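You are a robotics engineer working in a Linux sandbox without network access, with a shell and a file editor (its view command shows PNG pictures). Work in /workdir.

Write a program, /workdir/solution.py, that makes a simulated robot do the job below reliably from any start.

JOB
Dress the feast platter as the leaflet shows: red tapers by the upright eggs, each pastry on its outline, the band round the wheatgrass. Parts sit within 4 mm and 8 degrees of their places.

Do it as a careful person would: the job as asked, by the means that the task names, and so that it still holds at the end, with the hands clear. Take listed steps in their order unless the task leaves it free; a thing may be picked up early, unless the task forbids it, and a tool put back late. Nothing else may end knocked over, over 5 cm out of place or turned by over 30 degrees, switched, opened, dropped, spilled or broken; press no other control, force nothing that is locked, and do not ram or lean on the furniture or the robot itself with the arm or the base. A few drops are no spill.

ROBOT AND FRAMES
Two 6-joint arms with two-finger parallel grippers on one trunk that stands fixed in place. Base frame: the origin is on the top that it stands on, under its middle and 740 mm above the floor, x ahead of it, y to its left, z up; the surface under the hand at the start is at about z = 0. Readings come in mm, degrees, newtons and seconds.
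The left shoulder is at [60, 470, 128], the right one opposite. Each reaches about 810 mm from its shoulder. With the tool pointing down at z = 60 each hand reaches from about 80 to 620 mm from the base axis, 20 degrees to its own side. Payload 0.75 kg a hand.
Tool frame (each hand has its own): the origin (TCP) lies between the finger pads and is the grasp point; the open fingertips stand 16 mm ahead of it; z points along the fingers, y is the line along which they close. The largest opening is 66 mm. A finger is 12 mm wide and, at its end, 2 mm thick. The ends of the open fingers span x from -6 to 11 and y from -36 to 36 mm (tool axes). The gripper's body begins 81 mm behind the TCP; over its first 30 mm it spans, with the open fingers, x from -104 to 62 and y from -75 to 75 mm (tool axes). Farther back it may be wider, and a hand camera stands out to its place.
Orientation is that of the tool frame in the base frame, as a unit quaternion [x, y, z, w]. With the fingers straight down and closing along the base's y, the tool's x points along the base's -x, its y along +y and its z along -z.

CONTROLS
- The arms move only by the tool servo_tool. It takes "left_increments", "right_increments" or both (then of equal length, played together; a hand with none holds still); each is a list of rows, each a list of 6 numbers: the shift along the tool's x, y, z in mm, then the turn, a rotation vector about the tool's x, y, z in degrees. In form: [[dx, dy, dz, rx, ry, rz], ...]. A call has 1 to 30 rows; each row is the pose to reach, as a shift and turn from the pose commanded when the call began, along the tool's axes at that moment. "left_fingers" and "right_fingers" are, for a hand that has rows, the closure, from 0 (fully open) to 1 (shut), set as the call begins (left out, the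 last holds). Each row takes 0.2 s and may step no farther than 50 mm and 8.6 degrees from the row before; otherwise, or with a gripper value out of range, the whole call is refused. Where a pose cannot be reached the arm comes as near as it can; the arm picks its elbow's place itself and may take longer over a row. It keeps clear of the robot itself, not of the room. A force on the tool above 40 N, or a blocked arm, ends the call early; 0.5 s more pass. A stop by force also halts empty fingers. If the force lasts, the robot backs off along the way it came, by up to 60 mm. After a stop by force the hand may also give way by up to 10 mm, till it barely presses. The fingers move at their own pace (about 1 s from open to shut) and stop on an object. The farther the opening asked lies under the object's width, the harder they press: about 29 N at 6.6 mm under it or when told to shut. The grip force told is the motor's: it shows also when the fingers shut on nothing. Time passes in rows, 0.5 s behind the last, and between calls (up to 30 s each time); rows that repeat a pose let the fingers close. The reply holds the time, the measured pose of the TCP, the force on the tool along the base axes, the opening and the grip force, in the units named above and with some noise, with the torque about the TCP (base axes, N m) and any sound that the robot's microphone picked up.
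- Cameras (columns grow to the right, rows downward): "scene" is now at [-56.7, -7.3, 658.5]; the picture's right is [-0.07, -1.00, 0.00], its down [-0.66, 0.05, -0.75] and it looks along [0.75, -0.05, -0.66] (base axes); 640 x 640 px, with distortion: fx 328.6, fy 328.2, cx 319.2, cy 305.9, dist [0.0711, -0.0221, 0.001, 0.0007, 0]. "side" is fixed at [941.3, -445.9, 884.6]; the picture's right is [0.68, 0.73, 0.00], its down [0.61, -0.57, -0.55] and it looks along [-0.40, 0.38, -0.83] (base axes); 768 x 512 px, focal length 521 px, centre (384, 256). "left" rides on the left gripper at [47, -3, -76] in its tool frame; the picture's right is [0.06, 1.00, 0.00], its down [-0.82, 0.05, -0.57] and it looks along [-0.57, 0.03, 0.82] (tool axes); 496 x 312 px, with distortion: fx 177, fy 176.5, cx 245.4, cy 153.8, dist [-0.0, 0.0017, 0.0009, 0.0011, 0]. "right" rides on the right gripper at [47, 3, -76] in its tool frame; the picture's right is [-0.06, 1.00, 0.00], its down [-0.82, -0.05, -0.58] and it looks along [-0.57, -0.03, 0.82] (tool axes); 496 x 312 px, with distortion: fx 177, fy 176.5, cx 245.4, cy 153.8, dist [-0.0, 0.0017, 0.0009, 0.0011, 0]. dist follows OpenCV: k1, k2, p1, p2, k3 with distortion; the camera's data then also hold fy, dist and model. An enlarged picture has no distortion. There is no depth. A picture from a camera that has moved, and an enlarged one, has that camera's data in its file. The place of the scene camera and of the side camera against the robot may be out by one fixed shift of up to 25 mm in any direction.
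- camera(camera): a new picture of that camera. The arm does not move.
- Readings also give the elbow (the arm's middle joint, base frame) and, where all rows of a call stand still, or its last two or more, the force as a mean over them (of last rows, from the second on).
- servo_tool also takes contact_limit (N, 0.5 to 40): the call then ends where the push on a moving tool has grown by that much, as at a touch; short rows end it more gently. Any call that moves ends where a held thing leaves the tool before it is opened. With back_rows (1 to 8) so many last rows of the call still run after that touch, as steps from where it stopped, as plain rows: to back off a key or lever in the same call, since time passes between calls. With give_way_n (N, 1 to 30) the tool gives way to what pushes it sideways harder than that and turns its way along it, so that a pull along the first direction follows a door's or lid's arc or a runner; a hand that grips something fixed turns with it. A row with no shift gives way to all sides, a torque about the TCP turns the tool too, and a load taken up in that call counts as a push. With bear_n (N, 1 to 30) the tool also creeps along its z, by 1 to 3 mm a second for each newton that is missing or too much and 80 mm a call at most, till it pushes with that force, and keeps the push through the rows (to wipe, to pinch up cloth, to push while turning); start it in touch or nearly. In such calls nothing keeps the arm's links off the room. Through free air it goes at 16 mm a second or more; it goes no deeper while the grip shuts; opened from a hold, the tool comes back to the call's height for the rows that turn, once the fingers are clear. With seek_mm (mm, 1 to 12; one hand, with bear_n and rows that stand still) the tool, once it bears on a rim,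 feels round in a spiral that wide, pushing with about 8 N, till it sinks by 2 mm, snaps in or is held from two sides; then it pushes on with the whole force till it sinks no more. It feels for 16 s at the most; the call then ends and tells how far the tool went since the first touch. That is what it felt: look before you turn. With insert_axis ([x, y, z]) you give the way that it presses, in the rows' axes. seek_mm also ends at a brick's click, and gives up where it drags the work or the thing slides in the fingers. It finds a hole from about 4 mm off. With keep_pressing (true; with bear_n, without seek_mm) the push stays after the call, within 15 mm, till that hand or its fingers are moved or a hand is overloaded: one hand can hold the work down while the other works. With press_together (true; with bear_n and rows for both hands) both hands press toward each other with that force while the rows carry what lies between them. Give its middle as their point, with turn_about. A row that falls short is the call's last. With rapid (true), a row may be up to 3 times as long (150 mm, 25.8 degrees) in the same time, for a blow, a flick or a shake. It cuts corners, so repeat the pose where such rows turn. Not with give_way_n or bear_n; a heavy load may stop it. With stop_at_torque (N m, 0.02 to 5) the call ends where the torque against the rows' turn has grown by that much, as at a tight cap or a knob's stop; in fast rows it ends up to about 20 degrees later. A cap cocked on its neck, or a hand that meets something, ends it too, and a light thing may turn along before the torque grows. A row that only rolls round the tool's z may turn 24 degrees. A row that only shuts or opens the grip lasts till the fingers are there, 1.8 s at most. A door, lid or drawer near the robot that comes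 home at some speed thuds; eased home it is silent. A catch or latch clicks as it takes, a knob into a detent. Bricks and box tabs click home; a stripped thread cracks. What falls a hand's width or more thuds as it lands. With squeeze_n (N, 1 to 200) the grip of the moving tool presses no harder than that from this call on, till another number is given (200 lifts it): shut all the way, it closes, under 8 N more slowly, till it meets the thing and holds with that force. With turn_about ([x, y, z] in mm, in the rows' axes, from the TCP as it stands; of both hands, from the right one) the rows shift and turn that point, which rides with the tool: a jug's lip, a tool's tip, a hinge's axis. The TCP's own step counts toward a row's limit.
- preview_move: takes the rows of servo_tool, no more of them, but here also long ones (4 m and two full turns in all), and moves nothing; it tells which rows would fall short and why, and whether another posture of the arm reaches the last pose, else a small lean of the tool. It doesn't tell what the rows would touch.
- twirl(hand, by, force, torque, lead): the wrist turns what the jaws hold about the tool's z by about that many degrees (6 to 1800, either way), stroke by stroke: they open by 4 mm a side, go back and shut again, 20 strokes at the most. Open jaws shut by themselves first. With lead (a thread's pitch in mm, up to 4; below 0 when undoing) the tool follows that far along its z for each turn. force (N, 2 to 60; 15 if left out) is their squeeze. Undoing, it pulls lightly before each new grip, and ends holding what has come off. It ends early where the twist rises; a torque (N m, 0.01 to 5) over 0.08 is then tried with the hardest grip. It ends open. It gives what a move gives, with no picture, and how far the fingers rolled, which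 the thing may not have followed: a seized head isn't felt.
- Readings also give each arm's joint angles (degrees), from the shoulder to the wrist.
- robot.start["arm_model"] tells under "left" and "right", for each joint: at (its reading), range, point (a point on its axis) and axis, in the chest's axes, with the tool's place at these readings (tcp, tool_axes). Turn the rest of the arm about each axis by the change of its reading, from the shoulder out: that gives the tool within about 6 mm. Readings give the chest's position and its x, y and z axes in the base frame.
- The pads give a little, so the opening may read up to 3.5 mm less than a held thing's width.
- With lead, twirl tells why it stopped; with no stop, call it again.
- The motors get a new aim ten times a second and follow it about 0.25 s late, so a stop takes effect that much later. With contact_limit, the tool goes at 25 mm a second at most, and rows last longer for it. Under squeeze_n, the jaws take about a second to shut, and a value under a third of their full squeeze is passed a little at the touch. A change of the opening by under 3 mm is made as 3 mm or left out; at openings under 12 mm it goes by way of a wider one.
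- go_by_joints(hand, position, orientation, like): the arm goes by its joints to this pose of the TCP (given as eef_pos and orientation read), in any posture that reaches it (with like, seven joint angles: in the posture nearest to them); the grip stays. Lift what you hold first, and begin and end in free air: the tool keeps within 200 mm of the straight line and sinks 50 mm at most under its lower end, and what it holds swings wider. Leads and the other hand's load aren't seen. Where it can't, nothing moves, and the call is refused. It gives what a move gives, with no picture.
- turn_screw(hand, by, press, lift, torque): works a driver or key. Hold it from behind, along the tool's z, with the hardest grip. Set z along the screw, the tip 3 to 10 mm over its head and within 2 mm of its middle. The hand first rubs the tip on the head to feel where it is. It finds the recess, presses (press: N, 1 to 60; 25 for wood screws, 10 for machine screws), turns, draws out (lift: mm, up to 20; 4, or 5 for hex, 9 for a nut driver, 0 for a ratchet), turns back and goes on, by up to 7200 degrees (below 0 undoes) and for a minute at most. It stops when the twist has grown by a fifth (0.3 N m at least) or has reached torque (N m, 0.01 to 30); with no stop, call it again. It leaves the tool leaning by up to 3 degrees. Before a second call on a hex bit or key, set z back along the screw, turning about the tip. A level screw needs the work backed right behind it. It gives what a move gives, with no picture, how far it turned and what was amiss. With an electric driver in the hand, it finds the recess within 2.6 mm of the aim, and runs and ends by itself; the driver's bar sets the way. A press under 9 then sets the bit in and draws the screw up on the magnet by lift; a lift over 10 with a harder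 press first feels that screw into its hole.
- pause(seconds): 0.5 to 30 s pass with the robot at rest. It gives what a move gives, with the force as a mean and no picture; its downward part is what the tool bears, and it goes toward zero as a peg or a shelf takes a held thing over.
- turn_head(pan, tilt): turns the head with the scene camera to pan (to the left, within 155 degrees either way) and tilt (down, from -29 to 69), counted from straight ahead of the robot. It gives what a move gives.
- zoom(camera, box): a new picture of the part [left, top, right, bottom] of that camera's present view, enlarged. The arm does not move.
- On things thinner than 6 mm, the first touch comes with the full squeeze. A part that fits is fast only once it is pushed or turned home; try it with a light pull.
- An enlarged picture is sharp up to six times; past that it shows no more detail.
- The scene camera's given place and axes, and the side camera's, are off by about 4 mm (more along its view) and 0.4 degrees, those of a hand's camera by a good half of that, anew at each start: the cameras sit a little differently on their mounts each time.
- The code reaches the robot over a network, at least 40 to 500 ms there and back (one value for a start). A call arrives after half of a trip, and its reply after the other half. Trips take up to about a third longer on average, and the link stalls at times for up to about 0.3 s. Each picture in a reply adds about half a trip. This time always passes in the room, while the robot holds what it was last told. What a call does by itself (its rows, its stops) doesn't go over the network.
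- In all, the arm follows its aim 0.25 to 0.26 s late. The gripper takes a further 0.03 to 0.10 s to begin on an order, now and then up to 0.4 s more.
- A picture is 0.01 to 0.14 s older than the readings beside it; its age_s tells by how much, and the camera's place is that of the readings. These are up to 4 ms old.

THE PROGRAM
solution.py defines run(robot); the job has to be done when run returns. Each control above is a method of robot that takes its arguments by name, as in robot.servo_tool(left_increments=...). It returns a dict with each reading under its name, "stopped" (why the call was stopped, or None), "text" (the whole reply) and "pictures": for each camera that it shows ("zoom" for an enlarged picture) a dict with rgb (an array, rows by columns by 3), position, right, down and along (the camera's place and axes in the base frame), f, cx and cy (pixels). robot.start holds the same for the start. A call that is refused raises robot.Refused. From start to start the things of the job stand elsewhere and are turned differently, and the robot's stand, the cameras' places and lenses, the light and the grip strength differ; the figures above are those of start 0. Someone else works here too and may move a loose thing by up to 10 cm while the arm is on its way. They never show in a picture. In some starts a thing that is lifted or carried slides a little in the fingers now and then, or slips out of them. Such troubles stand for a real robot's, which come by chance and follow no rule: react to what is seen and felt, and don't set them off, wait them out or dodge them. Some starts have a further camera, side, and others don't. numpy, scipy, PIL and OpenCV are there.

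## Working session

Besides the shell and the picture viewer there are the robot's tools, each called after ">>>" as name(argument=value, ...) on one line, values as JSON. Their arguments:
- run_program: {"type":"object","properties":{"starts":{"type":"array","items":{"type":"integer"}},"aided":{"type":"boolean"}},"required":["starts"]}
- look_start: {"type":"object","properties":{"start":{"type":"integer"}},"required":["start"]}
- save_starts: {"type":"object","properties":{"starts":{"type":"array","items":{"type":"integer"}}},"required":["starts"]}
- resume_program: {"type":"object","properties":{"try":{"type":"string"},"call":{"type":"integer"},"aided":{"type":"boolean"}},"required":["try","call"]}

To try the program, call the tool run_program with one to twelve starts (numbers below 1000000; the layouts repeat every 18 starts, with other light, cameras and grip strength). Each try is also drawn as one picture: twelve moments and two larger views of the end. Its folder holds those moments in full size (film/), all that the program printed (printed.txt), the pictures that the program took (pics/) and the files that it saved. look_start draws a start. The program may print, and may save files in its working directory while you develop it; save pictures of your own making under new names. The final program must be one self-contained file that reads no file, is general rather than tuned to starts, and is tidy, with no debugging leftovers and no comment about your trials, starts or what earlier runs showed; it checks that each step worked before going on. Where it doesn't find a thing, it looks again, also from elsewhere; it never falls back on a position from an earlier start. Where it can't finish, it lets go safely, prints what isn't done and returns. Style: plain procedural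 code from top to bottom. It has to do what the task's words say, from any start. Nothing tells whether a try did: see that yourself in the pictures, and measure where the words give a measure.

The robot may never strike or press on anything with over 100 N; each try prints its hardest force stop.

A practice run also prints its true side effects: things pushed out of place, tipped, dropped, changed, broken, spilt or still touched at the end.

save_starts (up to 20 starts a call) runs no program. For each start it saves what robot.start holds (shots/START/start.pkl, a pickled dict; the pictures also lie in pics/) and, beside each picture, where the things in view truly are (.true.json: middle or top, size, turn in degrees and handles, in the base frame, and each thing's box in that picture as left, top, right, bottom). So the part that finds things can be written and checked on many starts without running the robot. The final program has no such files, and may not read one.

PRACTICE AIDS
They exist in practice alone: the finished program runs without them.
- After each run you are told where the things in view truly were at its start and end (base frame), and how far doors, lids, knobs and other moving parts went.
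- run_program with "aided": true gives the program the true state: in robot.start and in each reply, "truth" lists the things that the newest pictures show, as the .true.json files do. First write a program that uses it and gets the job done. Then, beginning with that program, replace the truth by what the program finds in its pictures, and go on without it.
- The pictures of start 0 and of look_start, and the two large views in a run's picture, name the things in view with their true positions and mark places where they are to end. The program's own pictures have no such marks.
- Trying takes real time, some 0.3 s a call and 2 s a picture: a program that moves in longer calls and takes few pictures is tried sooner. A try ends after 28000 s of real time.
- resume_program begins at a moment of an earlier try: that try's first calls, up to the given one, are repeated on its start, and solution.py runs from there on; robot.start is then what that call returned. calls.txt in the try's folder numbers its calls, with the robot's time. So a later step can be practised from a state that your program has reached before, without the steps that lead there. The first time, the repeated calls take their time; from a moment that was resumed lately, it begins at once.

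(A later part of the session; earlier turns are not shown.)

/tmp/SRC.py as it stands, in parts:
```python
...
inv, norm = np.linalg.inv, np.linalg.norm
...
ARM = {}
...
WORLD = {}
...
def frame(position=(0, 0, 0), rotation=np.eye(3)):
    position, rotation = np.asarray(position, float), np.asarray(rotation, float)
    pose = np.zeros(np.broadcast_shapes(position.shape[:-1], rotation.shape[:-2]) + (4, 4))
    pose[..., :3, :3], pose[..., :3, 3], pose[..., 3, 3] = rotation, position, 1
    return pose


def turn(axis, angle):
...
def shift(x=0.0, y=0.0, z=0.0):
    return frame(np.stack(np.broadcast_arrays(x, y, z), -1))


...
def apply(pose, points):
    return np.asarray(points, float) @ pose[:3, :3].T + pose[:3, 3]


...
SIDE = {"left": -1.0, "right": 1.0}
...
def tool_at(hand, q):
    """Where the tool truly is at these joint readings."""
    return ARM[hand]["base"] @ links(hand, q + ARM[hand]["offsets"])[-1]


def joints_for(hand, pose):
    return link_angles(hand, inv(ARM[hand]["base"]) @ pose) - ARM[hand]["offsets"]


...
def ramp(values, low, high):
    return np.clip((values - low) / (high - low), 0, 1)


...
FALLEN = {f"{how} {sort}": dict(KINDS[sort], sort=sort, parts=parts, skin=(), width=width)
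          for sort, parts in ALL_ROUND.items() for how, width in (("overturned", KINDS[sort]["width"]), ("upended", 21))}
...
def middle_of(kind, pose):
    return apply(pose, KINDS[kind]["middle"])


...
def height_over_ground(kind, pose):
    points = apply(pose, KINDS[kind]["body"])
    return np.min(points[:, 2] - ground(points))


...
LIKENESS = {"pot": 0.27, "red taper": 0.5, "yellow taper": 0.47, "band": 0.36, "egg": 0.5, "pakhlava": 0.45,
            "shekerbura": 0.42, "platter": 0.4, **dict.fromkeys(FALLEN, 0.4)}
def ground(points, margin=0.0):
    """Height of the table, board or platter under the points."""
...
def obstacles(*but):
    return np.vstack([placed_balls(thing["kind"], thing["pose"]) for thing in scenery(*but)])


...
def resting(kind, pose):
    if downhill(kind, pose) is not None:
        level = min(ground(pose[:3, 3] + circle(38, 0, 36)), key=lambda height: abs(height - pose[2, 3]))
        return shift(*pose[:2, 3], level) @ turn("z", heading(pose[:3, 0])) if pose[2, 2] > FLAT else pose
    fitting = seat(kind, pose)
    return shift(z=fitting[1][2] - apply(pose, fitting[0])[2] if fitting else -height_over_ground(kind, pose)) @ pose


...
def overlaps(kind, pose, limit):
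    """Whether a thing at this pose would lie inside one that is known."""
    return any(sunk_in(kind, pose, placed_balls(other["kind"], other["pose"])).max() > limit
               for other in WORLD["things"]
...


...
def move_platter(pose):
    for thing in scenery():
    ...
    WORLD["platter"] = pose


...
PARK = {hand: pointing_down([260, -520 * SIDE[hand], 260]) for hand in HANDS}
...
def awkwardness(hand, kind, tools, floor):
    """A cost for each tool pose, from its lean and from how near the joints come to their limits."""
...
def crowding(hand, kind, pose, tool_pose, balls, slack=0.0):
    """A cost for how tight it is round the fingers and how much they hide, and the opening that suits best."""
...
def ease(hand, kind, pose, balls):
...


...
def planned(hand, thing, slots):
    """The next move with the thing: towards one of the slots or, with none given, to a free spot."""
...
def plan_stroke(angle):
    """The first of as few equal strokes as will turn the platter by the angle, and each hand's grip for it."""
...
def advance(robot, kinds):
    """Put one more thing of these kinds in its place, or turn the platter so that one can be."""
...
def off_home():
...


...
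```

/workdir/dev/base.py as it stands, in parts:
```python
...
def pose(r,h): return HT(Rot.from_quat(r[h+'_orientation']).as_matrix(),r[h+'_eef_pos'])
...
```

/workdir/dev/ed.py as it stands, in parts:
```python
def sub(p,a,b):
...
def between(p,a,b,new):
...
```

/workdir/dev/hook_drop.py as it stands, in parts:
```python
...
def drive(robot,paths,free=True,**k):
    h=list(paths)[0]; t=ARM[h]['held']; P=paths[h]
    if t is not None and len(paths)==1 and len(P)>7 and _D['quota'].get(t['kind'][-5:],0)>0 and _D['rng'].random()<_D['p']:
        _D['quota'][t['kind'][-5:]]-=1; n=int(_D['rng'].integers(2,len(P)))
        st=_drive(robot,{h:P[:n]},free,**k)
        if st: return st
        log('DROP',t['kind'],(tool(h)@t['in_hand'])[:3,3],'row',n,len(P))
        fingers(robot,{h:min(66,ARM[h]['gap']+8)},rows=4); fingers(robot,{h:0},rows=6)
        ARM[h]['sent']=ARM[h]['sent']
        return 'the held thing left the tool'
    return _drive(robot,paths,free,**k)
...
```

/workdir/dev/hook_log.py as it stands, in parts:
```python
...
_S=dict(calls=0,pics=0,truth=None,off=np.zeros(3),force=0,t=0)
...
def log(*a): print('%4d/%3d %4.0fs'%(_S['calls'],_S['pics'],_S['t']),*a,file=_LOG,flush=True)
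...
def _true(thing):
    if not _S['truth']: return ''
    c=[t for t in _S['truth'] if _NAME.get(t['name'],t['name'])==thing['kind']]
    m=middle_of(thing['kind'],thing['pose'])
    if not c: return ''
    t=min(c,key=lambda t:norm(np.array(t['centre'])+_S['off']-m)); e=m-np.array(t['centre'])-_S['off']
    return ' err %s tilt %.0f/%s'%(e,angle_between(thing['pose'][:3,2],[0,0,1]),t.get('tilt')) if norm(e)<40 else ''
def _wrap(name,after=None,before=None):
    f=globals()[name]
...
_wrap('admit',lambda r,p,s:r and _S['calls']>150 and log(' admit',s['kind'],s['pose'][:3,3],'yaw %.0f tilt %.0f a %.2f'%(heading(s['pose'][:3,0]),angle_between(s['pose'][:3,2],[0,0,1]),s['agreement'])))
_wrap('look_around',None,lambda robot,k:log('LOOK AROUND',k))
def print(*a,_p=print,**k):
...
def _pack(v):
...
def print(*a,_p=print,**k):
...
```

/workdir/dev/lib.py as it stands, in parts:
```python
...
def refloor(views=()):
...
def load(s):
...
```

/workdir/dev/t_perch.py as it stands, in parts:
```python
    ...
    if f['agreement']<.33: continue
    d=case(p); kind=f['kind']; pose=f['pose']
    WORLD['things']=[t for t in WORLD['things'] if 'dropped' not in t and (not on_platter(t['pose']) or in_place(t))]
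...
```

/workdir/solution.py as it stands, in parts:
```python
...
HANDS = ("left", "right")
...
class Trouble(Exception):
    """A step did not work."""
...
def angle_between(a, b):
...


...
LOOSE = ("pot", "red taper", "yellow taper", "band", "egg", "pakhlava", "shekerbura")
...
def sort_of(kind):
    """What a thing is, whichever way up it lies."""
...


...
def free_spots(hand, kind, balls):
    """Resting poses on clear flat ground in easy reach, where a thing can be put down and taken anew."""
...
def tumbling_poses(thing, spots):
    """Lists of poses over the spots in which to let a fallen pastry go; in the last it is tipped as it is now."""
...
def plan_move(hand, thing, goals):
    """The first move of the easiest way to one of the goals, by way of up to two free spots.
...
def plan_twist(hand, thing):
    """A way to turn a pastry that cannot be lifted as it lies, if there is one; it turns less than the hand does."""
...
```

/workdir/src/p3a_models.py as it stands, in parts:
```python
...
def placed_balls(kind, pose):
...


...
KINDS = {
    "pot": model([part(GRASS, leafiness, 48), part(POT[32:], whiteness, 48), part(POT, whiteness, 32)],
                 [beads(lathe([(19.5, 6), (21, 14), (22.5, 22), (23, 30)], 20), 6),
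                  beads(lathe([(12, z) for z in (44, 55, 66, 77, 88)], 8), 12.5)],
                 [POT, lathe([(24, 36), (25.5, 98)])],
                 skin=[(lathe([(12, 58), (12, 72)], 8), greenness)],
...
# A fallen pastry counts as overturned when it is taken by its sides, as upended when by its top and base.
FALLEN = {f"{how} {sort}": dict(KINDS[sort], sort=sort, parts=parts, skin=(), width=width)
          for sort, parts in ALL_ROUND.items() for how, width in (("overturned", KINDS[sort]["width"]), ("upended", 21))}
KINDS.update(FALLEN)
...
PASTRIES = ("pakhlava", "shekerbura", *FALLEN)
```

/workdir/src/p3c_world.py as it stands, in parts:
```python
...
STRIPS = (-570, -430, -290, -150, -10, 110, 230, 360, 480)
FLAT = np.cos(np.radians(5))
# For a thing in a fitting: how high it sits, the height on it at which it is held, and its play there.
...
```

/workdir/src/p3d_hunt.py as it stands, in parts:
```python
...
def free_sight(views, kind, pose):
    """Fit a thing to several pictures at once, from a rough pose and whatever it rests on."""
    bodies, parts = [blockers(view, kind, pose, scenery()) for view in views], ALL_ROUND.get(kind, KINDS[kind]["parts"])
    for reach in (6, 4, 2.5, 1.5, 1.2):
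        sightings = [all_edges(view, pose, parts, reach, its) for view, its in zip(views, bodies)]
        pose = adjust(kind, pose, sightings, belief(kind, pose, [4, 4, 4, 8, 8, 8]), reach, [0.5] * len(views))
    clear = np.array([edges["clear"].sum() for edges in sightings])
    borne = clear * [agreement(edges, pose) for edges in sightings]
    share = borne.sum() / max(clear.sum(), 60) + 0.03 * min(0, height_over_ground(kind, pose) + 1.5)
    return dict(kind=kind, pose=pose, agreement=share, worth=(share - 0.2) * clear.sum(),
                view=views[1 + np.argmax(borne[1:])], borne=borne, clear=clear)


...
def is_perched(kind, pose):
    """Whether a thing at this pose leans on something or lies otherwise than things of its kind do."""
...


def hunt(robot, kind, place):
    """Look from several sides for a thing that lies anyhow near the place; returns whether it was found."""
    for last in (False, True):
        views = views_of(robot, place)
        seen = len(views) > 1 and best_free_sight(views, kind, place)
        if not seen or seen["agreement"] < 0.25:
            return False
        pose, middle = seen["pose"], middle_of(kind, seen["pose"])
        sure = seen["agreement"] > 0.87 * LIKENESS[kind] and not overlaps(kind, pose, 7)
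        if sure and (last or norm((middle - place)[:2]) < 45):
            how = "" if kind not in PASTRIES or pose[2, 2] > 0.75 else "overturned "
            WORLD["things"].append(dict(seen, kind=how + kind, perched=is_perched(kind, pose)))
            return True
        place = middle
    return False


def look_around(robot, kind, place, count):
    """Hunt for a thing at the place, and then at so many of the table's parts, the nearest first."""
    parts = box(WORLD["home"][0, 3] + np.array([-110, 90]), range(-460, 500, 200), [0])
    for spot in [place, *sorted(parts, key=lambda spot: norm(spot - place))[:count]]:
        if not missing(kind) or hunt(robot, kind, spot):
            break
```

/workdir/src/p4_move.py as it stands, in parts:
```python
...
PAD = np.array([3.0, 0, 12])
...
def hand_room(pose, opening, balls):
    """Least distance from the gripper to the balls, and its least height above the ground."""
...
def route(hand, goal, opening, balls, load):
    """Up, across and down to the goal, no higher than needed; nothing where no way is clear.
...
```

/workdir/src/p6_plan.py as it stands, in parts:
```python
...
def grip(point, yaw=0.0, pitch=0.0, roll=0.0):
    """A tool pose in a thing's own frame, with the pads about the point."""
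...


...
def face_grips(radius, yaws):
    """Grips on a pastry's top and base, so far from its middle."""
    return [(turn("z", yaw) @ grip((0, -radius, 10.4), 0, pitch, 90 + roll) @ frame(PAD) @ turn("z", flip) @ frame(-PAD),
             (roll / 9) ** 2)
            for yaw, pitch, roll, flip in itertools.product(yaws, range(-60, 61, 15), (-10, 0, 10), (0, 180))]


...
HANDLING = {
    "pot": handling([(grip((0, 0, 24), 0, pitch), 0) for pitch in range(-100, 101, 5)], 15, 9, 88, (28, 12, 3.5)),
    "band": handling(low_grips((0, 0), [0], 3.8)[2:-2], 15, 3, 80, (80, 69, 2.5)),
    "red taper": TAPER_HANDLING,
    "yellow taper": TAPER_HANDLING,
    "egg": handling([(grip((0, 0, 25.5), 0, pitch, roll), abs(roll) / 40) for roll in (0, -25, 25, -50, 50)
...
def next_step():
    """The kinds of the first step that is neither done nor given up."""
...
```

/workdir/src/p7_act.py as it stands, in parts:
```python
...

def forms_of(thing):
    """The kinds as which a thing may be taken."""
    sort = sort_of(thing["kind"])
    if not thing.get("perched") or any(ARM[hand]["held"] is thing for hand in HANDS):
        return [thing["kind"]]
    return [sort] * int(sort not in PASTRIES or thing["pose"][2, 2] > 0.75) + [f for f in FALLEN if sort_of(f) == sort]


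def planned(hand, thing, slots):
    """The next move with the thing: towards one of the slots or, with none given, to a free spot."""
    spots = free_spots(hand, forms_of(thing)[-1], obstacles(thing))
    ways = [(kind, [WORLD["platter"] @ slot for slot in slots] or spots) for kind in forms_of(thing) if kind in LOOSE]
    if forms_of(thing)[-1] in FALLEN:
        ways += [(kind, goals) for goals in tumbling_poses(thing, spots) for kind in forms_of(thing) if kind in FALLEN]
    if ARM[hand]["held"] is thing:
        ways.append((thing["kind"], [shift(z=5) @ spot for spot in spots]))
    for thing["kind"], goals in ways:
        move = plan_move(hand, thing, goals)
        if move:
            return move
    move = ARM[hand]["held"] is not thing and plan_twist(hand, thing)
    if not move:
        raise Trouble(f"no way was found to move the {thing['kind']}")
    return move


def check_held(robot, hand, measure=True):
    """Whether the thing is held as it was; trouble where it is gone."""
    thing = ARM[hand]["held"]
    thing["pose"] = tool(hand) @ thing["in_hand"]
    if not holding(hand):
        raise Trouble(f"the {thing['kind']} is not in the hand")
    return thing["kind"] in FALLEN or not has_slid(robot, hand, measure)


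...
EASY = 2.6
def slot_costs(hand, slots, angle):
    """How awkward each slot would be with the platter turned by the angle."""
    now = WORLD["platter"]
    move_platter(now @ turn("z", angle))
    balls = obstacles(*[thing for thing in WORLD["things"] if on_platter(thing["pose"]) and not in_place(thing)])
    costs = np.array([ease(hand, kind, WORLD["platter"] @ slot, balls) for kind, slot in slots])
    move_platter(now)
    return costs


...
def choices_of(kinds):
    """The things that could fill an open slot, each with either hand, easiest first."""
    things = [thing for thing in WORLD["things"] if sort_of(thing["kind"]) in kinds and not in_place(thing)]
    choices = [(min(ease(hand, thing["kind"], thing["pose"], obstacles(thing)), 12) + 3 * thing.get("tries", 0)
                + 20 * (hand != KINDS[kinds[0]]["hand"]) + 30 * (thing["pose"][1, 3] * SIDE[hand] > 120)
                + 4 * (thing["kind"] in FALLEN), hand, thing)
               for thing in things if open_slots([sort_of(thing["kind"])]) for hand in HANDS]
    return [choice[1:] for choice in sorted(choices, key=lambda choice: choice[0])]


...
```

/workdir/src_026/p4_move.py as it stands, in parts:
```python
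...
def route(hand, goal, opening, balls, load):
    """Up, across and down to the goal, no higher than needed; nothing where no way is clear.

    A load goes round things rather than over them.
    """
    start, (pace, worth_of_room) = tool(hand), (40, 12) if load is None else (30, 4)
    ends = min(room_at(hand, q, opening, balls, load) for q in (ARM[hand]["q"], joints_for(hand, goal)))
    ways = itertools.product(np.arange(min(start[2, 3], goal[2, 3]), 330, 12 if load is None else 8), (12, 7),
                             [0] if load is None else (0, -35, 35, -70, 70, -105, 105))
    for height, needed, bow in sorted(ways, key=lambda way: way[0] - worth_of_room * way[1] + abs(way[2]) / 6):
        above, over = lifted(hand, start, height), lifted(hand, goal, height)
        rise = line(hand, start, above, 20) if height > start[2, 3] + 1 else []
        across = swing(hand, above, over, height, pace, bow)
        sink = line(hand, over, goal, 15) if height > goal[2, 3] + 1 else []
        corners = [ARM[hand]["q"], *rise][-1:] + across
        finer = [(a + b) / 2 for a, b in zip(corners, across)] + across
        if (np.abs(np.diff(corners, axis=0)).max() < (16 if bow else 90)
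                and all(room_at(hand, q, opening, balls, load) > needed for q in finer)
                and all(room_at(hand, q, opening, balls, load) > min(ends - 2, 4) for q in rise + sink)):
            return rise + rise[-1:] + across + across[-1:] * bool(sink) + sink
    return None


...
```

View /tmp/v.png

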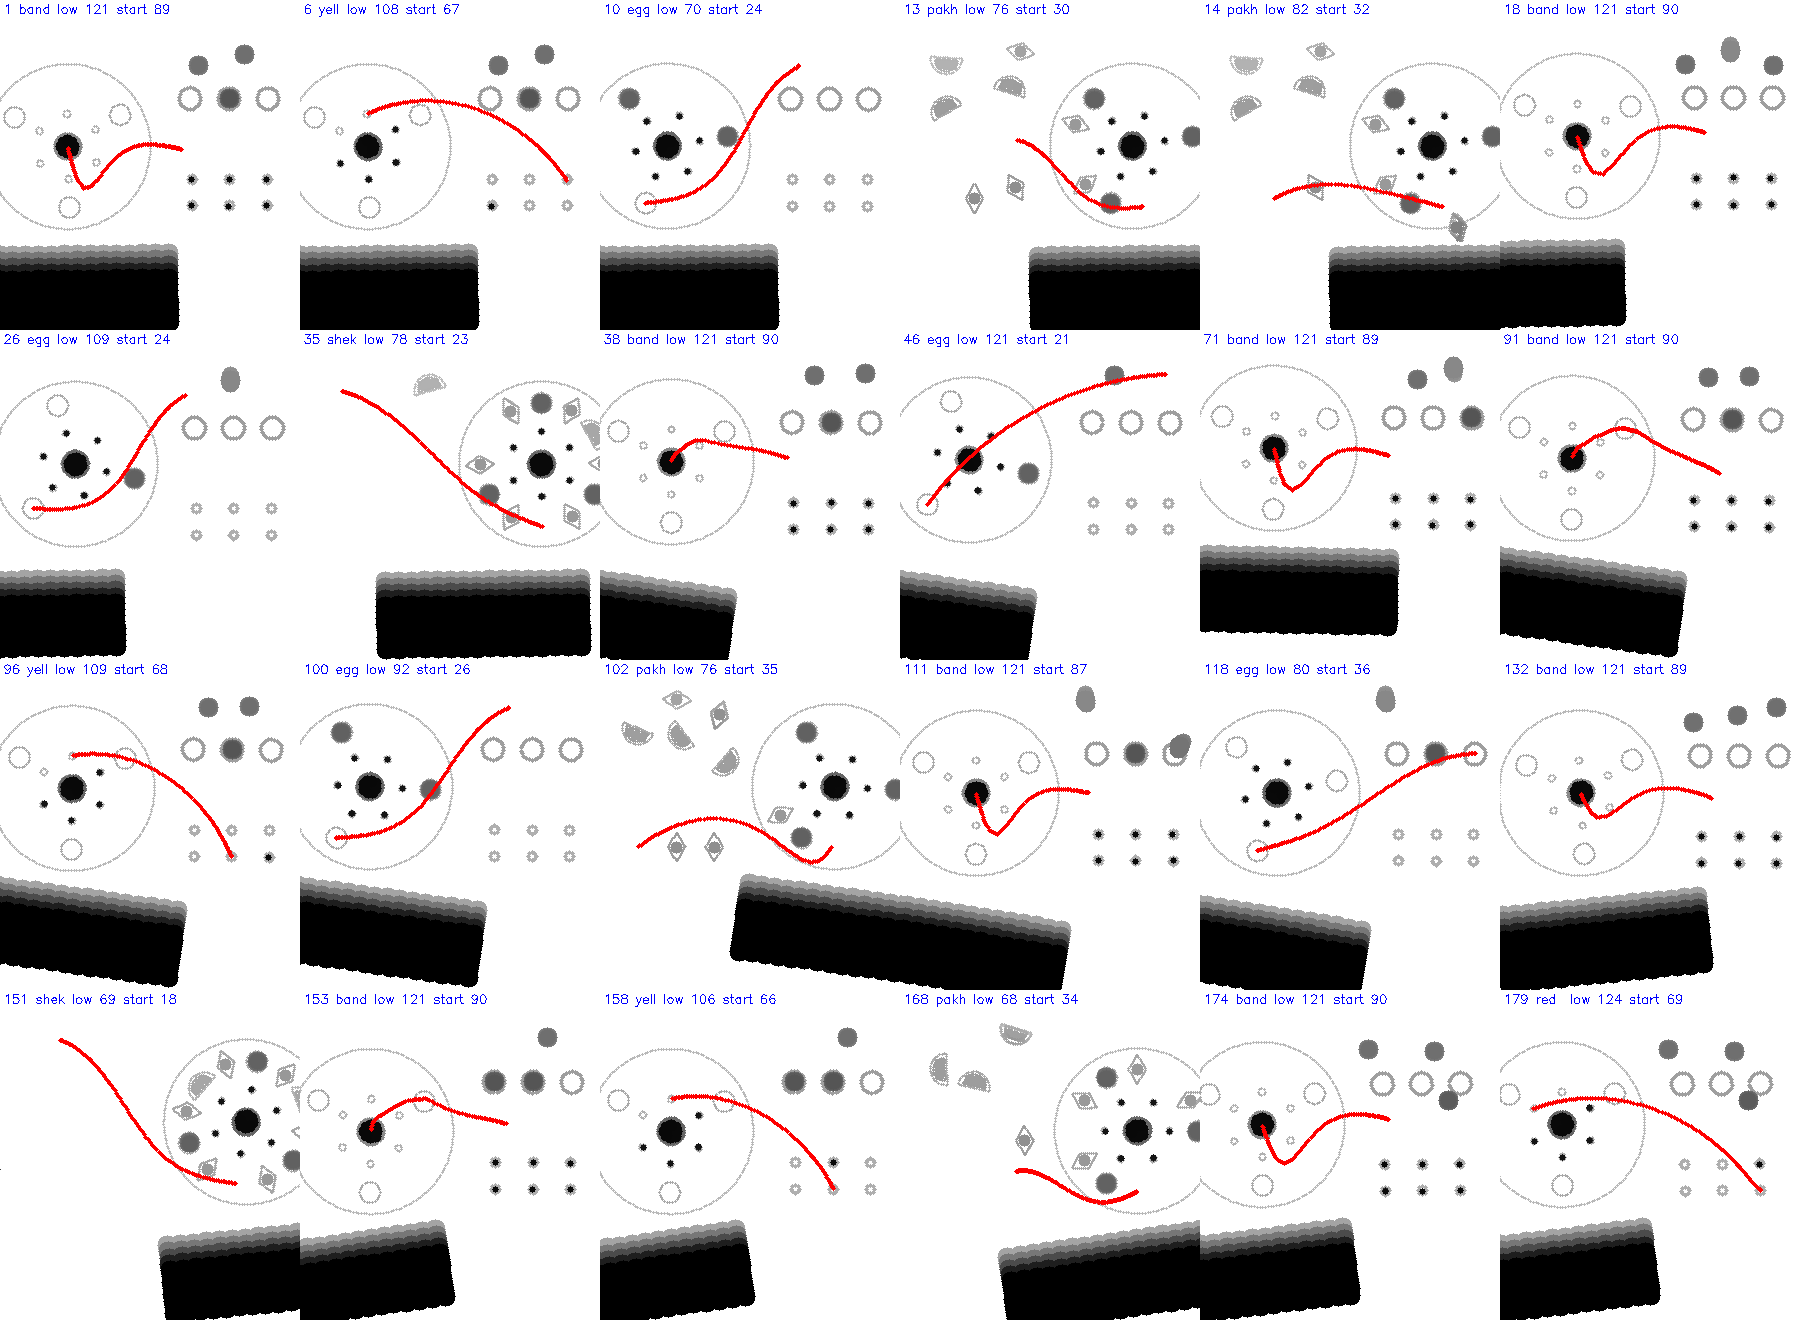

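```bash
cd /workdir && diff src/p4_move.py src_026/p4_move.py | grep -c . ; cp src_026/p4_move.py src/p4_move.py && python3 - <<'EOF'
exec(open('dev/ed.py').read())
sub('src/p4_move.py','330, 12 if load is None else 8)','330, 12 if load is None else 5)')
sub('src/p4_move.py','abs(way[2]) / 6','abs(way[2]) / 9')
P='src/p7_act.py'
sub(P,'''    """How awkward each slot would be with the platter turned by the angle."""''','''    """How awkward each slot would be with the platter turned by the angle; those on the hand's side are handier."""''')
sub(P,'''    costs = np.array([ease(hand, kind, WORLD["platter"] @ slot, balls) for kind, slot in slots])
''','''    costs = np.array([ease(hand, kind, WORLD["platter"] @ slot, balls)
                      + EASY * ramp(SIDE[hand] * WORLD["platter"][1, :3] @ slot[:3, 3] + norm(slot[:2, 3]), 75, 105)
                      for kind, slot in slots])
''')
sub(P,'''                + 4 * (thing["kind"] in FALLEN), hand, thing)''','''                + 4 * (thing["kind"] in FALLEN) + norm((thing["pose"] - WORLD["platter"])[:2, 3]) / 80, hand, thing)''')
EOF
cat dev/t_plan.py; cat /tmp/false.txt | awk '{print}' | sort -k2,2 -k4,4n | cut -c1-100
```

```text
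73
exec(open('/workdir/dev/lib.py').read())
W=pickle.load(open('dev/worlds18.pkl','rb'))
def setup(s):
    d=pickle.load(open('/workdir/runs/009_start3/data.pkl','rb')) if not ARM else None
    if d: ARM.update(d['ARM']); LENS.update(d['LENS'])
    import copy; WORLD.clear(); WORLD.update(copy.deepcopy(W[s]))
    for h in HANDS: ARM[h]['held']=None; ARM[h]['offsets']=np.zeros(6); ARM[h]['base']=np.eye(4); ARM[h]['q']=joints_for(h,PARK[h])
def lean(T): return angle_between(T[:3,2],[0,0,-1])
if __name__=='__main__':
  for s in map(int,sys.argv[1:]):
    setup(s); print('start',s)
    for kinds in STEPS:
        h=KINDS[kinds[0]]['hand']
        for n in range(20):
            sl=open_slots(kinds)
            if not sl: break
            balls=obstacles(); t0=time.time()
            es=[ease(h,k,WORLD['platter']@x,balls) for k,x in sl]
            if min(es)>4:
                k,x=sl[0]; a=heading(SHOULDER[h]-WORLD['platter'][:3,3])-heading((WORLD['platter']@x)[:3,3]-WORLD['platter'][:3,3])
                move_platter(WORLD['platter']@turn('z',a)); print('  turn',np.round(es,1)); continue
            kind=sl[np.argmin(es)][0]; goals=[WORLD['platter']@x for (k,x),e in zip(sl,es) if k==kind and e<=4]
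            T=[t for t in WORLD['things'] if t['kind']==kind and not in_place(t)]
            if not T: break
            t=min(T,key=lambda t:ease(h,kind,t['pose'],obstacles(t))); t1=time.time()
            p=plan_move(h,t,goals); t2=time.time()
            if p is None: print('  NO PLAN',kind,t['pose'][:3,3]); t['pose']=goals[0]; continue
            if len(p['cost'])>2 or sum(c[0] for c in p['cost'])+p['cost'][0][1]>5 or t2-t0>2: print('  ',kind,'d%.0f'%norm((t['pose'][:3,3]-SHOULDER[h])[:2]),'lean %.0f %.0f'%(lean(p['take']),lean(p['put'])),p['opening'],p['release'],np.array(p['cost']).T.round(1).tolist(),'%.1fs %.1fs'%(t1-t0,t2-t1))
            t['pose']=p['goal']
0.02 band a 0.00 clear [0 0 0 0] each [0. 0. 0. 0.] h 55.3 d 141 
14.08 band a 0.07 clear [ 0  0  0 52] each [0. 0. 0. 8.] h 13.5 d 145 
4.07 band a 0.12 clear [ 0  0  0 48] each [ 0.  0.  0. 16.] h 55.3 d 123 
12.09 band a 0.18 clear [21  0  0 17] each [33.  0.  0. 23.] h 7.8 d 23 OVL
5.08 band a 0.29 clear [47 22 17 59] each [29. 49.  1. 30.] h -1.1 d 77 
4.01 egg a -0.19 clear [0 0 0 0] each [0. 0. 0. 0.] h -7.8 d 21 OVL
12.03 egg a -0.18 clear [0 0 0 0] each [0. 0. 0. 0.] h -7.5 d 106 OVL
14.02 egg a -0.18 clear [0 0 0 0] each [0. 0. 0. 0.] h -7.6 d 77 OVL
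0.05 egg a -0.08 clear [16 15  8 21] each [68. 24. 41. 32.] h -17.9 d 118 OVL
1.04 egg a 0.00 clear [0 0 0 0] each [0. 0. 0. 0.] h 69.0 d 147 
5.02 egg a 0.00 clear [0 0 0 0] each [0. 0. 0. 0.] h 79.1 d 147 
3.01 egg a 0.23 clear [ 4 32  2 10] each [96.  1. 83. 78.] h 2.2 d 89 OVL
1.08 pakh a 0.00 clear [0 0 0 0] each [0. 0. 0. 0.] h 3.3 d 116 
14.04 pakh a 0.03 clear [ 0  0  0 13] each [ 0.  0.  0. 15.] h 90.5 d 124 
5.06 pakh a 0.06 clear [68 81 57 63] each [ 4.  6.  0. 14.] h 8.5 d 85 
1.06 pakh a 0.11 clear [ 84 108 127 108] each [16.  5. 11. 14.] h 1.5 d 29 
3.03 pakh a 0.15 clear [104  84  84 101] each [11. 10. 18. 22.] h -1.4 d 79 
5.04 pakh a 0.15 clear [ 88 106  62 104] each [10. 13.  7. 25.] h 0.8 d 93 
0.00 pakh a 0.18 clear [ 90 106  49  57] each [13. 20. 23. 18.] h -0.7 d 59 
14.06 pakh a 0.20 clear [61 94 53 99] each [27. 17. 17. 20.] h 1.4 d 115 OVL
0.07 pakh a 0.23 clear [29  8  7 19] each [23. 12. 55. 15.] h 0.6 d 41 OVL
0.09 pakh a 0.57 clear [104 118  94 109] each [63. 57. 50. 55.] h -0.4 d 21 
12.05 pakh a 0.62 clear [ 7 19 13 30] each [43. 73.  6. 83.] h -0.5 d 30 OVL
4.05 pakh a 0.77 clear [ 50   0  51 132] each [74.  0. 69. 82.] h 12.4 d 126 
3.05 pakh a 0.84 clear [32 14 32  3] each [85. 74. 90. 64.] h -0.1 d 18 OVL
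12.04 pot a 0.10 clear [ 23   1  12 101] each [ 0.  0.  0. 14.] h 3.3 d 110 
1.05 pot a 0.13 clear [ 19  16  30 104] each [ 0.  0.  3. 20.] h -0.2 d 146 
5.03 pot a 0.13 clear [ 18  22  26 116] each [ 2.  0.  4. 18.] h 0.0 d 89 
4.02 pot a 0.16 clear [ 44  20  16 106] each [28. 26. 15. 11.] h -1.9 d 118 OVL
3.02 pot a 0.19 clear [ 0  5  0 58] each [ 0.  0.  0. 21.] h 52.8 d 123 
0.06 pot a 0.26 clear [ 0  0  0 45] each [ 0.  0.  0. 35.] h 58.5 d 112 
0.03 red  a -0.01 clear [ 0  0  0 13] each [0. 0. 0. 0.] h -1.8 d 101 OVL
14.00 red  a 0.00 clear [0 0 0 0] each [0. 0. 0. 0.] h 52.6 d 156 
5.00 red  a 0.00 clear [0 0 0] each [0. 0. 0.] h 52.8 d 118 
14.09 red  a 0.19 clear [20 24  1 37] each [21. 26. 60. 14.] h -1.8 d 19 OVL
1.02 red  a 0.26 clear [ 0  0 11 11] each [ 0.  0. 48. 93.] h 1.6 d 140 OVL
12.01 red  a 0.27 clear [ 0  0 30] each [ 0.  0. 54.] h 38.0 d 129 
3.08 red  a 0.33 clear [10 21  6 59] each [ 1. 45. 17. 36.] h 0.1 d 141 
4.04 shek a 0.03 clear [106 101  87 116] each [0. 7. 0. 3.] h 6.7 d 31 
3.06 shek a 0.04 clear [ 94  96  92 113] each [ 0.  1. 13.  1.] h -1.2 d 93 
1.07 shek a 0.11 clear [34 29 41 27] each [ 0.  0. 20. 21.] h 12.1 d 92 
1.00 shek a 0.15 clear [124 124 108  99] each [16. 18. 12. 14.] h 2.4 d 35 
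1.09 shek a 0.15 clear [104  71 128 128] each [13. 16.  7. 24.] h 3.1 d 105 
5.05 shek a 0.22 clear [ 46  35  54 118] each [11. 18. 34. 23.] h 3.5 d 95 
4.06 shek a 0.24 clear [ 44  52 116 128] each [31.  0. 27. 29.] h 25.4 d 128 
12.08 shek a 0.35 clear [ 54  50  50 128] each [46.  4. 26. 46.] h 4.4 d 89 
0.01 shek a 0.36 clear [ 0  0 43 96] each [ 0.  0. 14. 46.] h 47.7 d 129 
12.06 shek a 0.42 clear [44  5 43  0] each [57.  0. 31.  0.] h 1.1 d 65 
14.05 shek a 0.43 clear [ 36 116  43  23] each [59. 42. 16. 74.] h -1.7 d 97 OVL
14.07 shek a 0.51 clear [45 64 33 32] each [64. 49. 51. 35.] h 2.4 d 94 OVL
5.07 shek a 0.70 clear [ 0  0  0 82] each [ 0.  0.  0. 70.] h 70.5 d 125 
0.08 shek a 0.79 clear [ 0  0  0 66] each [ 0.  0.  0. 79.] h 18.7 d 160 
0.04 yell a 0.00 clear [0 0 0 0] each [0. 0. 0. 0.] h 18.2 d 147 
5.01 yell a 0.00 clear [0 0 0 0] each [0. 0. 0. 0.] h 61.7 d 147 
14.01 yell a 0.03 clear [0 0 0 7] each [ 0.  0.  0. 29.] h 93.4 d 141 
4.00 yell a 0.32 clear [ 0  0  0 72] each [ 0.  0.  0. 32.] h 46.6 d 81 
1.03 yell a 0.39 clear [ 0  0  0 31] each [ 0.  0.  0. 75.] h 63.1 d 139 
3.00 yell a 0.44 clear [ 3  0  0 31] each [ 0.  0.  0. 85.] h 54.1 d 52 
```

```bash
cd /workdir && pkill -f t_false; python3 - <<'EOF'
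exec(open('dev/ed.py').read())
P='src/p3d_hunt.py'
sub(P,'''    return dict(kind=kind, pose=pose, agreement=share, worth=(share - 0.2) * clear.sum(),
                view=views[1 + np.argmax(borne[1:])], borne=borne, clear=clear)''','''    share *= not overlaps(kind, pose, 7)
    return dict(kind=kind, pose=pose, agreement=share, worth=(share - 0.2) * clear.sum(), witnesses=np.sum(borne > 8),
                view=views[1 + np.argmax(borne[1:])])''')
between(P,'        pose, middle = seen["pose"], middle_of','def look_around','''        pose = shift(z=max(0, -height_over_ground(kind, seen["pose"]))) @ seen["pose"]
        sure = seen["agreement"] > 0.87 * LIKENESS[kind] and seen["witnesses"] > 1
        if sure and (last or norm((middle_of(kind, pose) - place)[:2]) < 45):
            how = "" if kind not in PASTRIES or pose[2, 2] > 0.75 else "overturned "
            WORLD["things"].append(dict(seen, kind=how + kind, pose=pose, perched=is_perched(kind, pose)))
            return True
        place = middle_of(kind, pose)
    return False


''')
sub('src/p3a_models.py','''FALLEN = {f"{how} {sort}": dict(KINDS[sort], sort=sort, parts=parts, skin=(), width=width)
          for sort, parts in ALL_ROUND.items() for how, width in (("overturned", KINDS[sort]["width"]), ("upended", 21))}''','''FALLEN = {f"{how} {sort}": dict(KINDS[sort], sort=sort, parts=ALL_ROUND[sort], skin=(), width=width)
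          for sort in ALL_ROUND for how, width in (("overturned", KINDS[sort]["width"]), ("upended", 21))}''')
sub('src/p6_plan.py','''    return [(turn("z", yaw) @ grip((0, -radius, 10.4), 0, pitch, 90 + roll) @ frame(PAD) @ turn("z", flip) @ frame(-PAD),
             (roll / 9) ** 2)
            for yaw, pitch, roll, flip in itertools.product(yaws, range(-60, 61, 15), (-10, 0, 10), (0, 180))]''','''    flips = frame(PAD) @ turn("z", [0, 180]) @ frame(-PAD)
    return [(turn("z", yaw) @ grip((0, -radius, 10.4), 0, pitch, 90 + roll) @ flip, (roll / 9) ** 2)
            for yaw, pitch, roll, flip in itertools.product(yaws, range(-60, 61, 15), (-10, 0, 10), flips)]''')
EOF
cat > dev/t_seq.py <<'EOF'
# ideal execution of the whole job from a run's first calibrated state: strokes and carry heights
exec(open('/workdir/dev/lib.py').read())
OUT={}
def turn_platter(robot,angle):
    while abs(angle)>6:
        a,_=plan_stroke(angle); move_platter(WORLD['platter']@turn('z',a)); angle-=a; SEQ.append('%+d'%a)
def transfer(robot,h,t,slots):
    m=planned(h,t,slots)
    if 'put' not in m: t['pose']=resting(t['kind'],m['path'][1]@inv(m['take'])@t['pose']); SEQ.append('tw'); return
    up=shift(z=HANDLING[t['kind']]['carry']); t['in_hand']=inv(m['take'])@t['pose']; ARM[h].update(held=t,q=joints_for(h,up@m['take']))
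    p=route(h,up@m['put'],KINDS[t['kind']]['width'],obstacles(),placed_balls(t['kind'],t['in_hand']))
    low=max(apply(x@t['in_hand'],KINDS[t['kind']]['body'])[:,2].min() for x in tool_at(h,np.array(p)))
    OUT.setdefault(t['kind'][-5:],[]).append(low); SEQ.append('%s%.0f'%(t['kind'][0],low))
    t['pose']=m['goal']; ARM[h].update(held=None,q=joints_for(h,PARK[h]))
for d in sys.argv[1:]:
    s=pickle.load(open(sorted(glob.glob(d+'/state*.pkl'))[2],'rb')); ARM.update(s['ARM']); WORLD.clear(); WORLD.update(s['WORLD']); refloor(); SEQ=[]; t0=time.time()
    try:
        for _ in range(60):
            if next_step(): advance(None,next_step())
        turn_platter(None,off_home())
    except Trouble as e: SEQ.append(str(e))
    print(d[-4:],'%.0fs'%(time.time()-t0),'strokes',sum(x[0] in '+-' for x in SEQ),' '.join(SEQ),flush=True)
for k,v in OUT.items(): print(k,len(v),np.percentile(v,[25,50,75,90,100]).round())
EOF
export OMP_NUM_THREADS=1 OPENBLAS_NUM_THREADS=1; D=($(ls -d runs/031_start*)); grep -c " stroke " runs/031*/log.txt | tr '\n' ' '; (timeout 570 python3 dev/t_seq.py ${D[@]:0:6} > /tmp/a.txt 2>&1 &); timeout 570 python3 dev/t_seq.py ${D[@]:6:6}; sleep 5; cat /tmp/a.txt
```

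```text
runs/031_start1005/log.txt:11 runs/031_start1008/log.txt:14 runs/031_start1014/log.txt:9 runs/031_start1020/log.txt:17 runs/031_start1024/log.txt:11 runs/031_start1028/log.txt:13 runs/031_start1043/log.txt:10 runs/031_start1054/log.txt:9 runs/031_start1070/log.txt:10 runs/031_start1084/log.txt:12 runs/031_start1085/log.txt:12 runs/031_start377/log.txt:9 1043 73s strokes 13 p43 b121 y68 r74 r67 -65 -65 y71 r67 y103 e42 +30 e44 +60 +60 e47 p35 -80 p33 p33 -60 -60 p41 p33 -60 p44 s33 +70 s33 s33 +70 +70 s33 s35 +30
1054 80s strokes 14 p43 b121 y74 r69 r67 y111 +55 +55 y79 r75 e44 +40 e45 +60 +60 e47 p33 +60 p33 p33 -70 -70 p34 p56 -60 p40 s44 +50 +50 +50 s43 tw tw s46 s38 +39 +39
1070 68s strokes 15 p53 b121 r70 y68 r67 -70 -70 y86 r78 y66 e42 +50 e39 +60 +60 e47 p33 +70 p35 p33 +60 +60 p33 p33 +45 +45 p33 s33 -40 s38 -60 -60 s33 s37 -75 -75
1084 76s strokes 16 p78 b121 y68 r74 r68 -65 -65 y70 r67 y79 e39 +40 e42 +60 +60 e47 p33 +35 +35 p33 p34 +60 +60 p33 p33 +45 +45 p38 s44 -40 s38 -60 -60 s33 s38 -74 -74
1085 81s strokes 18 p43 b121 y74 r69 r67 y91 +55 +55 y79 r75 e39 +40 e44 +40 +40 +40 e47 e52 p32 +30 +30 p33 p33 +65 +32 +32 p33 p37 +45 +45 p43 s33 -40 s38 -60 -30 -30 s38 s41 -29
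t377 74s strokes 13 p48 b121 y68 r74 r67 -65 -65 y71 r67 y86 e42 +30 e47 +60 +60 e37 e51 p35 -80 p33 p33 -60 -60 p41 p33 -60 p44 s33 +70 s33 s33 +70 +70 s33 s35 +30
pot 6 [43. 46. 52. 66. 78.]
band 6 [121. 121. 121. 121. 121.]
taper 36 [ 68.  70.  76.  86. 111.]
egg 20 [42. 44. 47. 47. 52.]
hlava 36 [33. 33. 36. 42. 56.]
rbura 26 [33. 35. 38. 43. 46.]
1005 90s strokes 14 p43 b121 y75 r69 r67 y95 +55 +55 y79 r74 e45 +30 e42 +65 +65 e47 p32 +60 p32 p33 +60 +60 p33 p43 +50 +50 p43 p36 s33 -40 s33 s36 -60 -60 tw s49 -29
1008 65s strokes 14 p43 b121 r70 y75 r67 y97 +55 +55 y80 r76 e42 +40 e42 e43 +65 +65 e45 p33 +60 p33 p33 +60 +60 p33 p33 +50 +50 p32 s33 -50 s38 -60 -60 s33 s37 -29
1014 70s strokes 14 p43 b121 r82 y76 r67 y115 +55 +55 y80 r77 e44 +40 e42 +60 +60 e47 p32 +70 p33 p33 +60 +60 p33 p33 +45 +45 p35 s48 -40 s33 s33 -60 -60 s33 s33 -29
1020 70s strokes 21 p48 b121 y68 r68 r67 -46 -46 -46 y87 r67 y96 e42 +50 e44 +60 +30 +30 e47 p33 +35 +35 p35 p33 +60 +30 +30 p33 p33 +50 +50 p34 s33 -50 s43 -40 -40 -40 s33 s40 -49 -49 -49
1024 82s strokes 18 p53 b121 y75 r70 r67 y108 +55 +55 y79 r77 e44 +40 e47 +40 +40 +40 e42 p35 +35 +35 p33 p33 +60 +30 +30 p40 p33 +45 +45 p33 s34 s33 -40 s43 -60 -30 -30 s38 -29
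1028 78s strokes 18 p43 b121 r70 y68 r67 -40 -40 -40 y70 r68 -20 y66 e44 +50 e37 e47 +40 +40 +40 e49 e42 p33 +70 p33 p33 +60 +60 p33 p33 +45 +45 p44 s48 -40 s38 -60 -60 s38 -74 -74
pot 6 [43. 43. 47. 51. 53.]
band 6 [121. 121. 121. 121. 121.]
taper 36 [ 68.  75.  79.  96. 115.]
egg 21 [42. 44. 47. 47. 49.]
hlava 37 [33. 33. 33. 37. 44.]
rbura 24 [33. 35. 38. 47. 49.]
```

```bash
cd /workdir && python3 - <<'EOF'
exec(open('dev/ed.py').read())
P='src/p7_act.py'
between(P,'def forms_of(','def check_held','''def forms_of(thing):
    """The kinds as which a thing may be taken."""
    sort = sort_of(thing["kind"])
    if sort not in PASTRIES or not thing.get("perched") or any(ARM[hand]["held"] is thing for hand in HANDS):
        return [thing["kind"]]
    return [kind for kind in PASTRIES if sort_of(kind) == sort and (kind in FALLEN or thing["pose"][2, 2] > UPRIGHT)]


def planned(hand, thing, slots):
    """The next move with the thing: towards one of the slots or, with none given, to a free spot."""
    forms, held = forms_of(thing), ARM[hand]["held"] is thing
    spots = free_spots(hand, forms[0], obstacles(thing))
    ways = [(kind, [WORLD["platter"] @ slot for slot in slots] or spots) for kind in forms if kind in LOOSE]
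    if forms[-1] in FALLEN:
        ways += [(kind, goals) for goals in tumbling_poses(thing, spots) for kind in forms if kind in FALLEN]
    if held:
        ways.append((thing["kind"], [shift(z=5) @ spot for spot in spots]))
    for kind, goals in ways:
        thing["kind"] = kind
        move = plan_move(hand, thing, goals)
        if move:
            return move
    thing["kind"] = forms[0]
    move = not held and plan_twist(hand, thing)
    if not move:
        raise Trouble(f"no way was found to move the {thing['kind']}")
    return move


''')
sub('src/p3d_hunt.py','pose[2, 2] > 0.75','pose[2, 2] > UPRIGHT')
sub('src/p3c_world.py','FLAT = np.cos(np.radians(5))','FLAT, UPRIGHT = np.cos(np.radians([5, 41]))')
H='dev/hook_log.py'
sub(H,"""_wrap('look_around',None,lambda robot,k:log('LOOK AROUND',k))""","""_wrap('hunt',lambda r,p,robot,k,place:log('LOOK result',r,(WORLD['things'][-1]['kind'],WORLD['things'][-1]['perched']) if r else ''),lambda robot,k,place:log('LOOK hunt',k,place))
def _bf(r,p,views,kind,place):
    log(' LOOK fit',middle_of(kind,r['pose']),'a %.2f w %d tilt %.0f h %.1f'%(r['agreement'],r['witnesses'],angle_between(r['pose'][:3,2],[0,0,1]),height_over_ground(kind,r['pose'])),_true(r))
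    bare=lambda t:{k:v for k,v in t.items() if k not in('view','edges')}
    pickle.dump(dict(kind=kind,place=place,found=bare(r),views=[_pack(v) for v in views],truth=_S['truth'],off=_S['off'],n=-1,ARM={h:dict(ARM[h]) for h in HANDS},WORLD=dict(WORLD,things=[bare(t) for t in WORLD['things']])),open('case%04d.pkl'%_S['calls'],'wb'))
_wrap('best_free_sight',_bf)
_wrap('forget',None,lambda t:log(' LOOK forget',t['kind'],t['pose'][:3,3]))""")
sub(H,"""==thing['kind']]""","""==sort_of(thing['kind'])]""")
EOF
cat > dev/modes.py <<'EOF'
_R=lambda **q:((4,5),q,0.3)
_P=((0,1,2),dict(hlava=4,rbura=3),0.35)
_MODES={0:_R(pot=1,taper=2,egg=2),3:_R(band=2,taper=2,egg=1),7:_R(band=1,taper=3,egg=1),11:_R(band=1,taper=1,egg=2),14:_P,17:_P,6:_P,15:_P,1:_P,4:_P}
EOF
sed -i 's/len(P)>7 and/len(P)>2 and/; s/_D\[.rng.\].random()<_D\[.p.\]:/_D["rng"].random()<_D["p"]*min(2,len(P)\/12):/' dev/hook_drop.py; cat dev/hook_drop.py | head -8; ./build.sh && python3 dev/lint.py; awk 'length>120' solution.py; ./build.sh hook_log layouts modes hook_drop; timeout 200 python3 dev/t_perch.py 9 4.01
```

```text
_D=dict(quota={},rng=None,p=0)
_drive=drive
def drive(robot,paths,free=True,**k):
    h=list(paths)[0]; t=ARM[h]['held']; P=paths[h]
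    if t is not None and len(paths)==1 and len(P)>2 and _D['quota'].get(t['kind'][-5:],0)>0 and _D["rng"].random()<_D["p"]*min(2,len(P)/12):
        _D['quota'][t['kind'][-5:]]-=1; n=int(_D['rng'].integers(2,len(P)))
        st=_drive(robot,{h:P[:n]},free,**k)
2416 solution.py
unused ['run']
2558 solution.py
4.01 shek tilt 141 h -1 r 81 8s [] l overturned she lean 21 open 49 TWIST
9.00 band tilt 1 h 1 r 231 1s [] r band lean 20 open 66 -> [504. -29.  41.] tilt 0 lean 20
9.01 red  tilt 90 h -2 r 117 3s [] !!! no way was found to move the red taper
9.02 yell tilt 91 h 1 r 308 1s [] r red taper lean 10 open 31 -> [439. -29.   5.] tilt 0 lean 10
9.03 egg tilt 105 h -1 r 117 1s [] r egg lean 20 open 66 -> [ 490. -368.   35.] tilt 101 lean 16
9.04 pakh tilt 90 h -1 r 312 2s [] l upended pakhla lean 1 open 51 -> [426. 298.  22.] tilt 43 lean 47
9.05 shek tilt 16 h -0 r 449 1s [] l shekerbura lean 6 open 55 -> [443.  77.   5.] tilt 0 lean 10
9.06 pakh tilt 51 h -0 r 140 5s [-100] l upended pakhla lean 31 open 51 -> [410. 240.  22.] tilt 43 lean 40
9.07 pakh tilt 2 h 11 r 166 1s [] l pakhlava lean 2 open 53 -> [398.  32.   5.] tilt 0 lean 0
9.08 shek tilt 175 h -2 r 237 1s [] l overturned she lean 43 open 55 -> [413. 273.  49.] tilt 64 lean 74
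```

```bash
cd /workdir && sed -i "s/d=case(p); kind=f\['kind'\]; pose=f\['pose'\]/d=case(p); kind=f['kind']; pose=shift(z=max(0,-height_over_ground(kind,f['pose'])))@f['pose']/" dev/t_perch.py && timeout 200 python3 dev/t_perch.py 9.01 3.01 8.01 14.08 0.08
```

```text
0.08 shek tilt 98 h 0 r 87 5s [] l overturned she lean 16 open 66 TWIST
14.08 shek tilt 147 h 0 r 147 7s [] !!! no way was found to move the overturned shekerbura
3.01 red  tilt 90 h 7 r 15 6s [30] !!! no way was found to move the red taper
8.01 shek tilt 178 h 0 r 187 6s [] !!! no way was found to move the overturned shekerbura
9.01 red  tilt 90 h 0 r 117 5s [] !!! no way was found to move the red taper
```

```bash
cd /workdir && cat > /tmp/w.py <<'EOF'
import sys; sys.argv=['x','9.01']
exec(open('/workdir/dev/t_perch.py').read())
h='right'; balls=obstacles(t); way=HANDLING[kind]
holds=(way['spins']@way['grips'][:,None]).reshape(-1,4,4); c=awkwardness(h,kind,pose@holds,ground(pose[:3,3],-20)); print(pose, np.isfinite(c).sum(), ground(pose[:3,3],-20))
for k in np.argsort(c)[:12]:
    T=pose@holds[k]; print('%.1f'%c[k],apply(holds[k],PAD),T[:3,1],T[:3,2],[np.round(hand_room(T,o,np.vstack([balls,placed_balls(kind,pose)])),1) for o in (20,25)],crowding(h,kind,pose,T,balls))
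EOF
python3 /tmp/w.py
```

```text
9.01 red  tilt 90 h 0 r 117 5s [] !!! no way was found to move the red taper
[[  -0.     0.9    0.3  475.9]
 [  -0.     0.3   -0.9 -104.3]
 [  -1.    -0.     0.    10.8]
 [   0.     0.     0.     1. ]] 149 5.0
0.0 [ 0. -0. 56.] [-0.9 -0.3  0. ] [-0. -0. -1.] [array([3.5, 1.4]), array([4.7, 1.3])] (np.float64(2.7951150445931434), np.int64(25))
0.0 [ 0.  0. 70.] [ 0.9  0.3 -0. ] [-0. -0. -1.] [array([3.5, 1.4]), array([4.7, 1.3])] (np.float64(2.6853326200615992), np.int64(25))
0.0 [ 0.  0. 56.] [ 0.9  0.3 -0. ] [-0. -0. -1.] [array([3.5, 1.4]), array([6. , 1.3])] (np.float64(2.635610479087399), np.int64(25))
0.0 [ 0. -0. 42.] [-0.9 -0.3  0. ] [-0. -0. -1.] [array([3.5, 1.4]), array([4.7, 1.3])] (np.float64(2.772712100741056), np.int64(25))
0.0 [ 0.  0. 42.] [ 0.9  0.3 -0. ] [-0. -0. -1.] [array([3.5, 1.4]), array([6. , 1.3])] (np.float64(2.6523228132088197), np.int64(25))
0.0 [ 0. -0. 70.] [-0.9 -0.3  0. ] [-0. -0. -1.] [array([3.5, 1.4]), array([4.9, 1.3])] (np.float64(2.6240832277353303), np.int64(25))
0.1 [ 0.  0. 70.] [ 0.9  0.3 -0. ] [-0.1  0.2 -1. ] [array([3.5, 0.6]), array([3.1, 0.5])] (np.float64(5.415213937935145), np.int64(25))
0.1 [ 0.  0. 56.] [-0.9 -0.3  0. ] [-0.1  0.2 -1. ] [array([3.5, 0.4]), array([6. , 0.3])] (np.float64(inf), 66.0)
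0.1 [ 0.  0. 42.] [-0.9 -0.3  0. ] [-0.1  0.2 -1. ] [array([3.5, 0.4]), array([6. , 0.3])] (np.float64(inf), 66.0)
0.1 [ 0.  0. 56.] [ 0.9  0.3 -0. ] [-0.1  0.2 -1. ] [array([3.5, 0.6]), array([6. , 0.5])] (np.float64(5.831580833284709), np.int64(20))
0.1 [ 0.  0. 42.] [ 0.9  0.3 -0. ] [-0.1  0.2 -1. ] [array([3.5, 0.6]), array([6. , 0.5])] (np.float64(5.928189397140425), np.int64(20))
0.1 [ 0.  0. 70.] [-0.9 -0.3  0. ] [-0.1  0.2 -1. ] [array([3.5, 0.4]), array([3.7, 0.3])] (np.float64(inf), 66.0)
```

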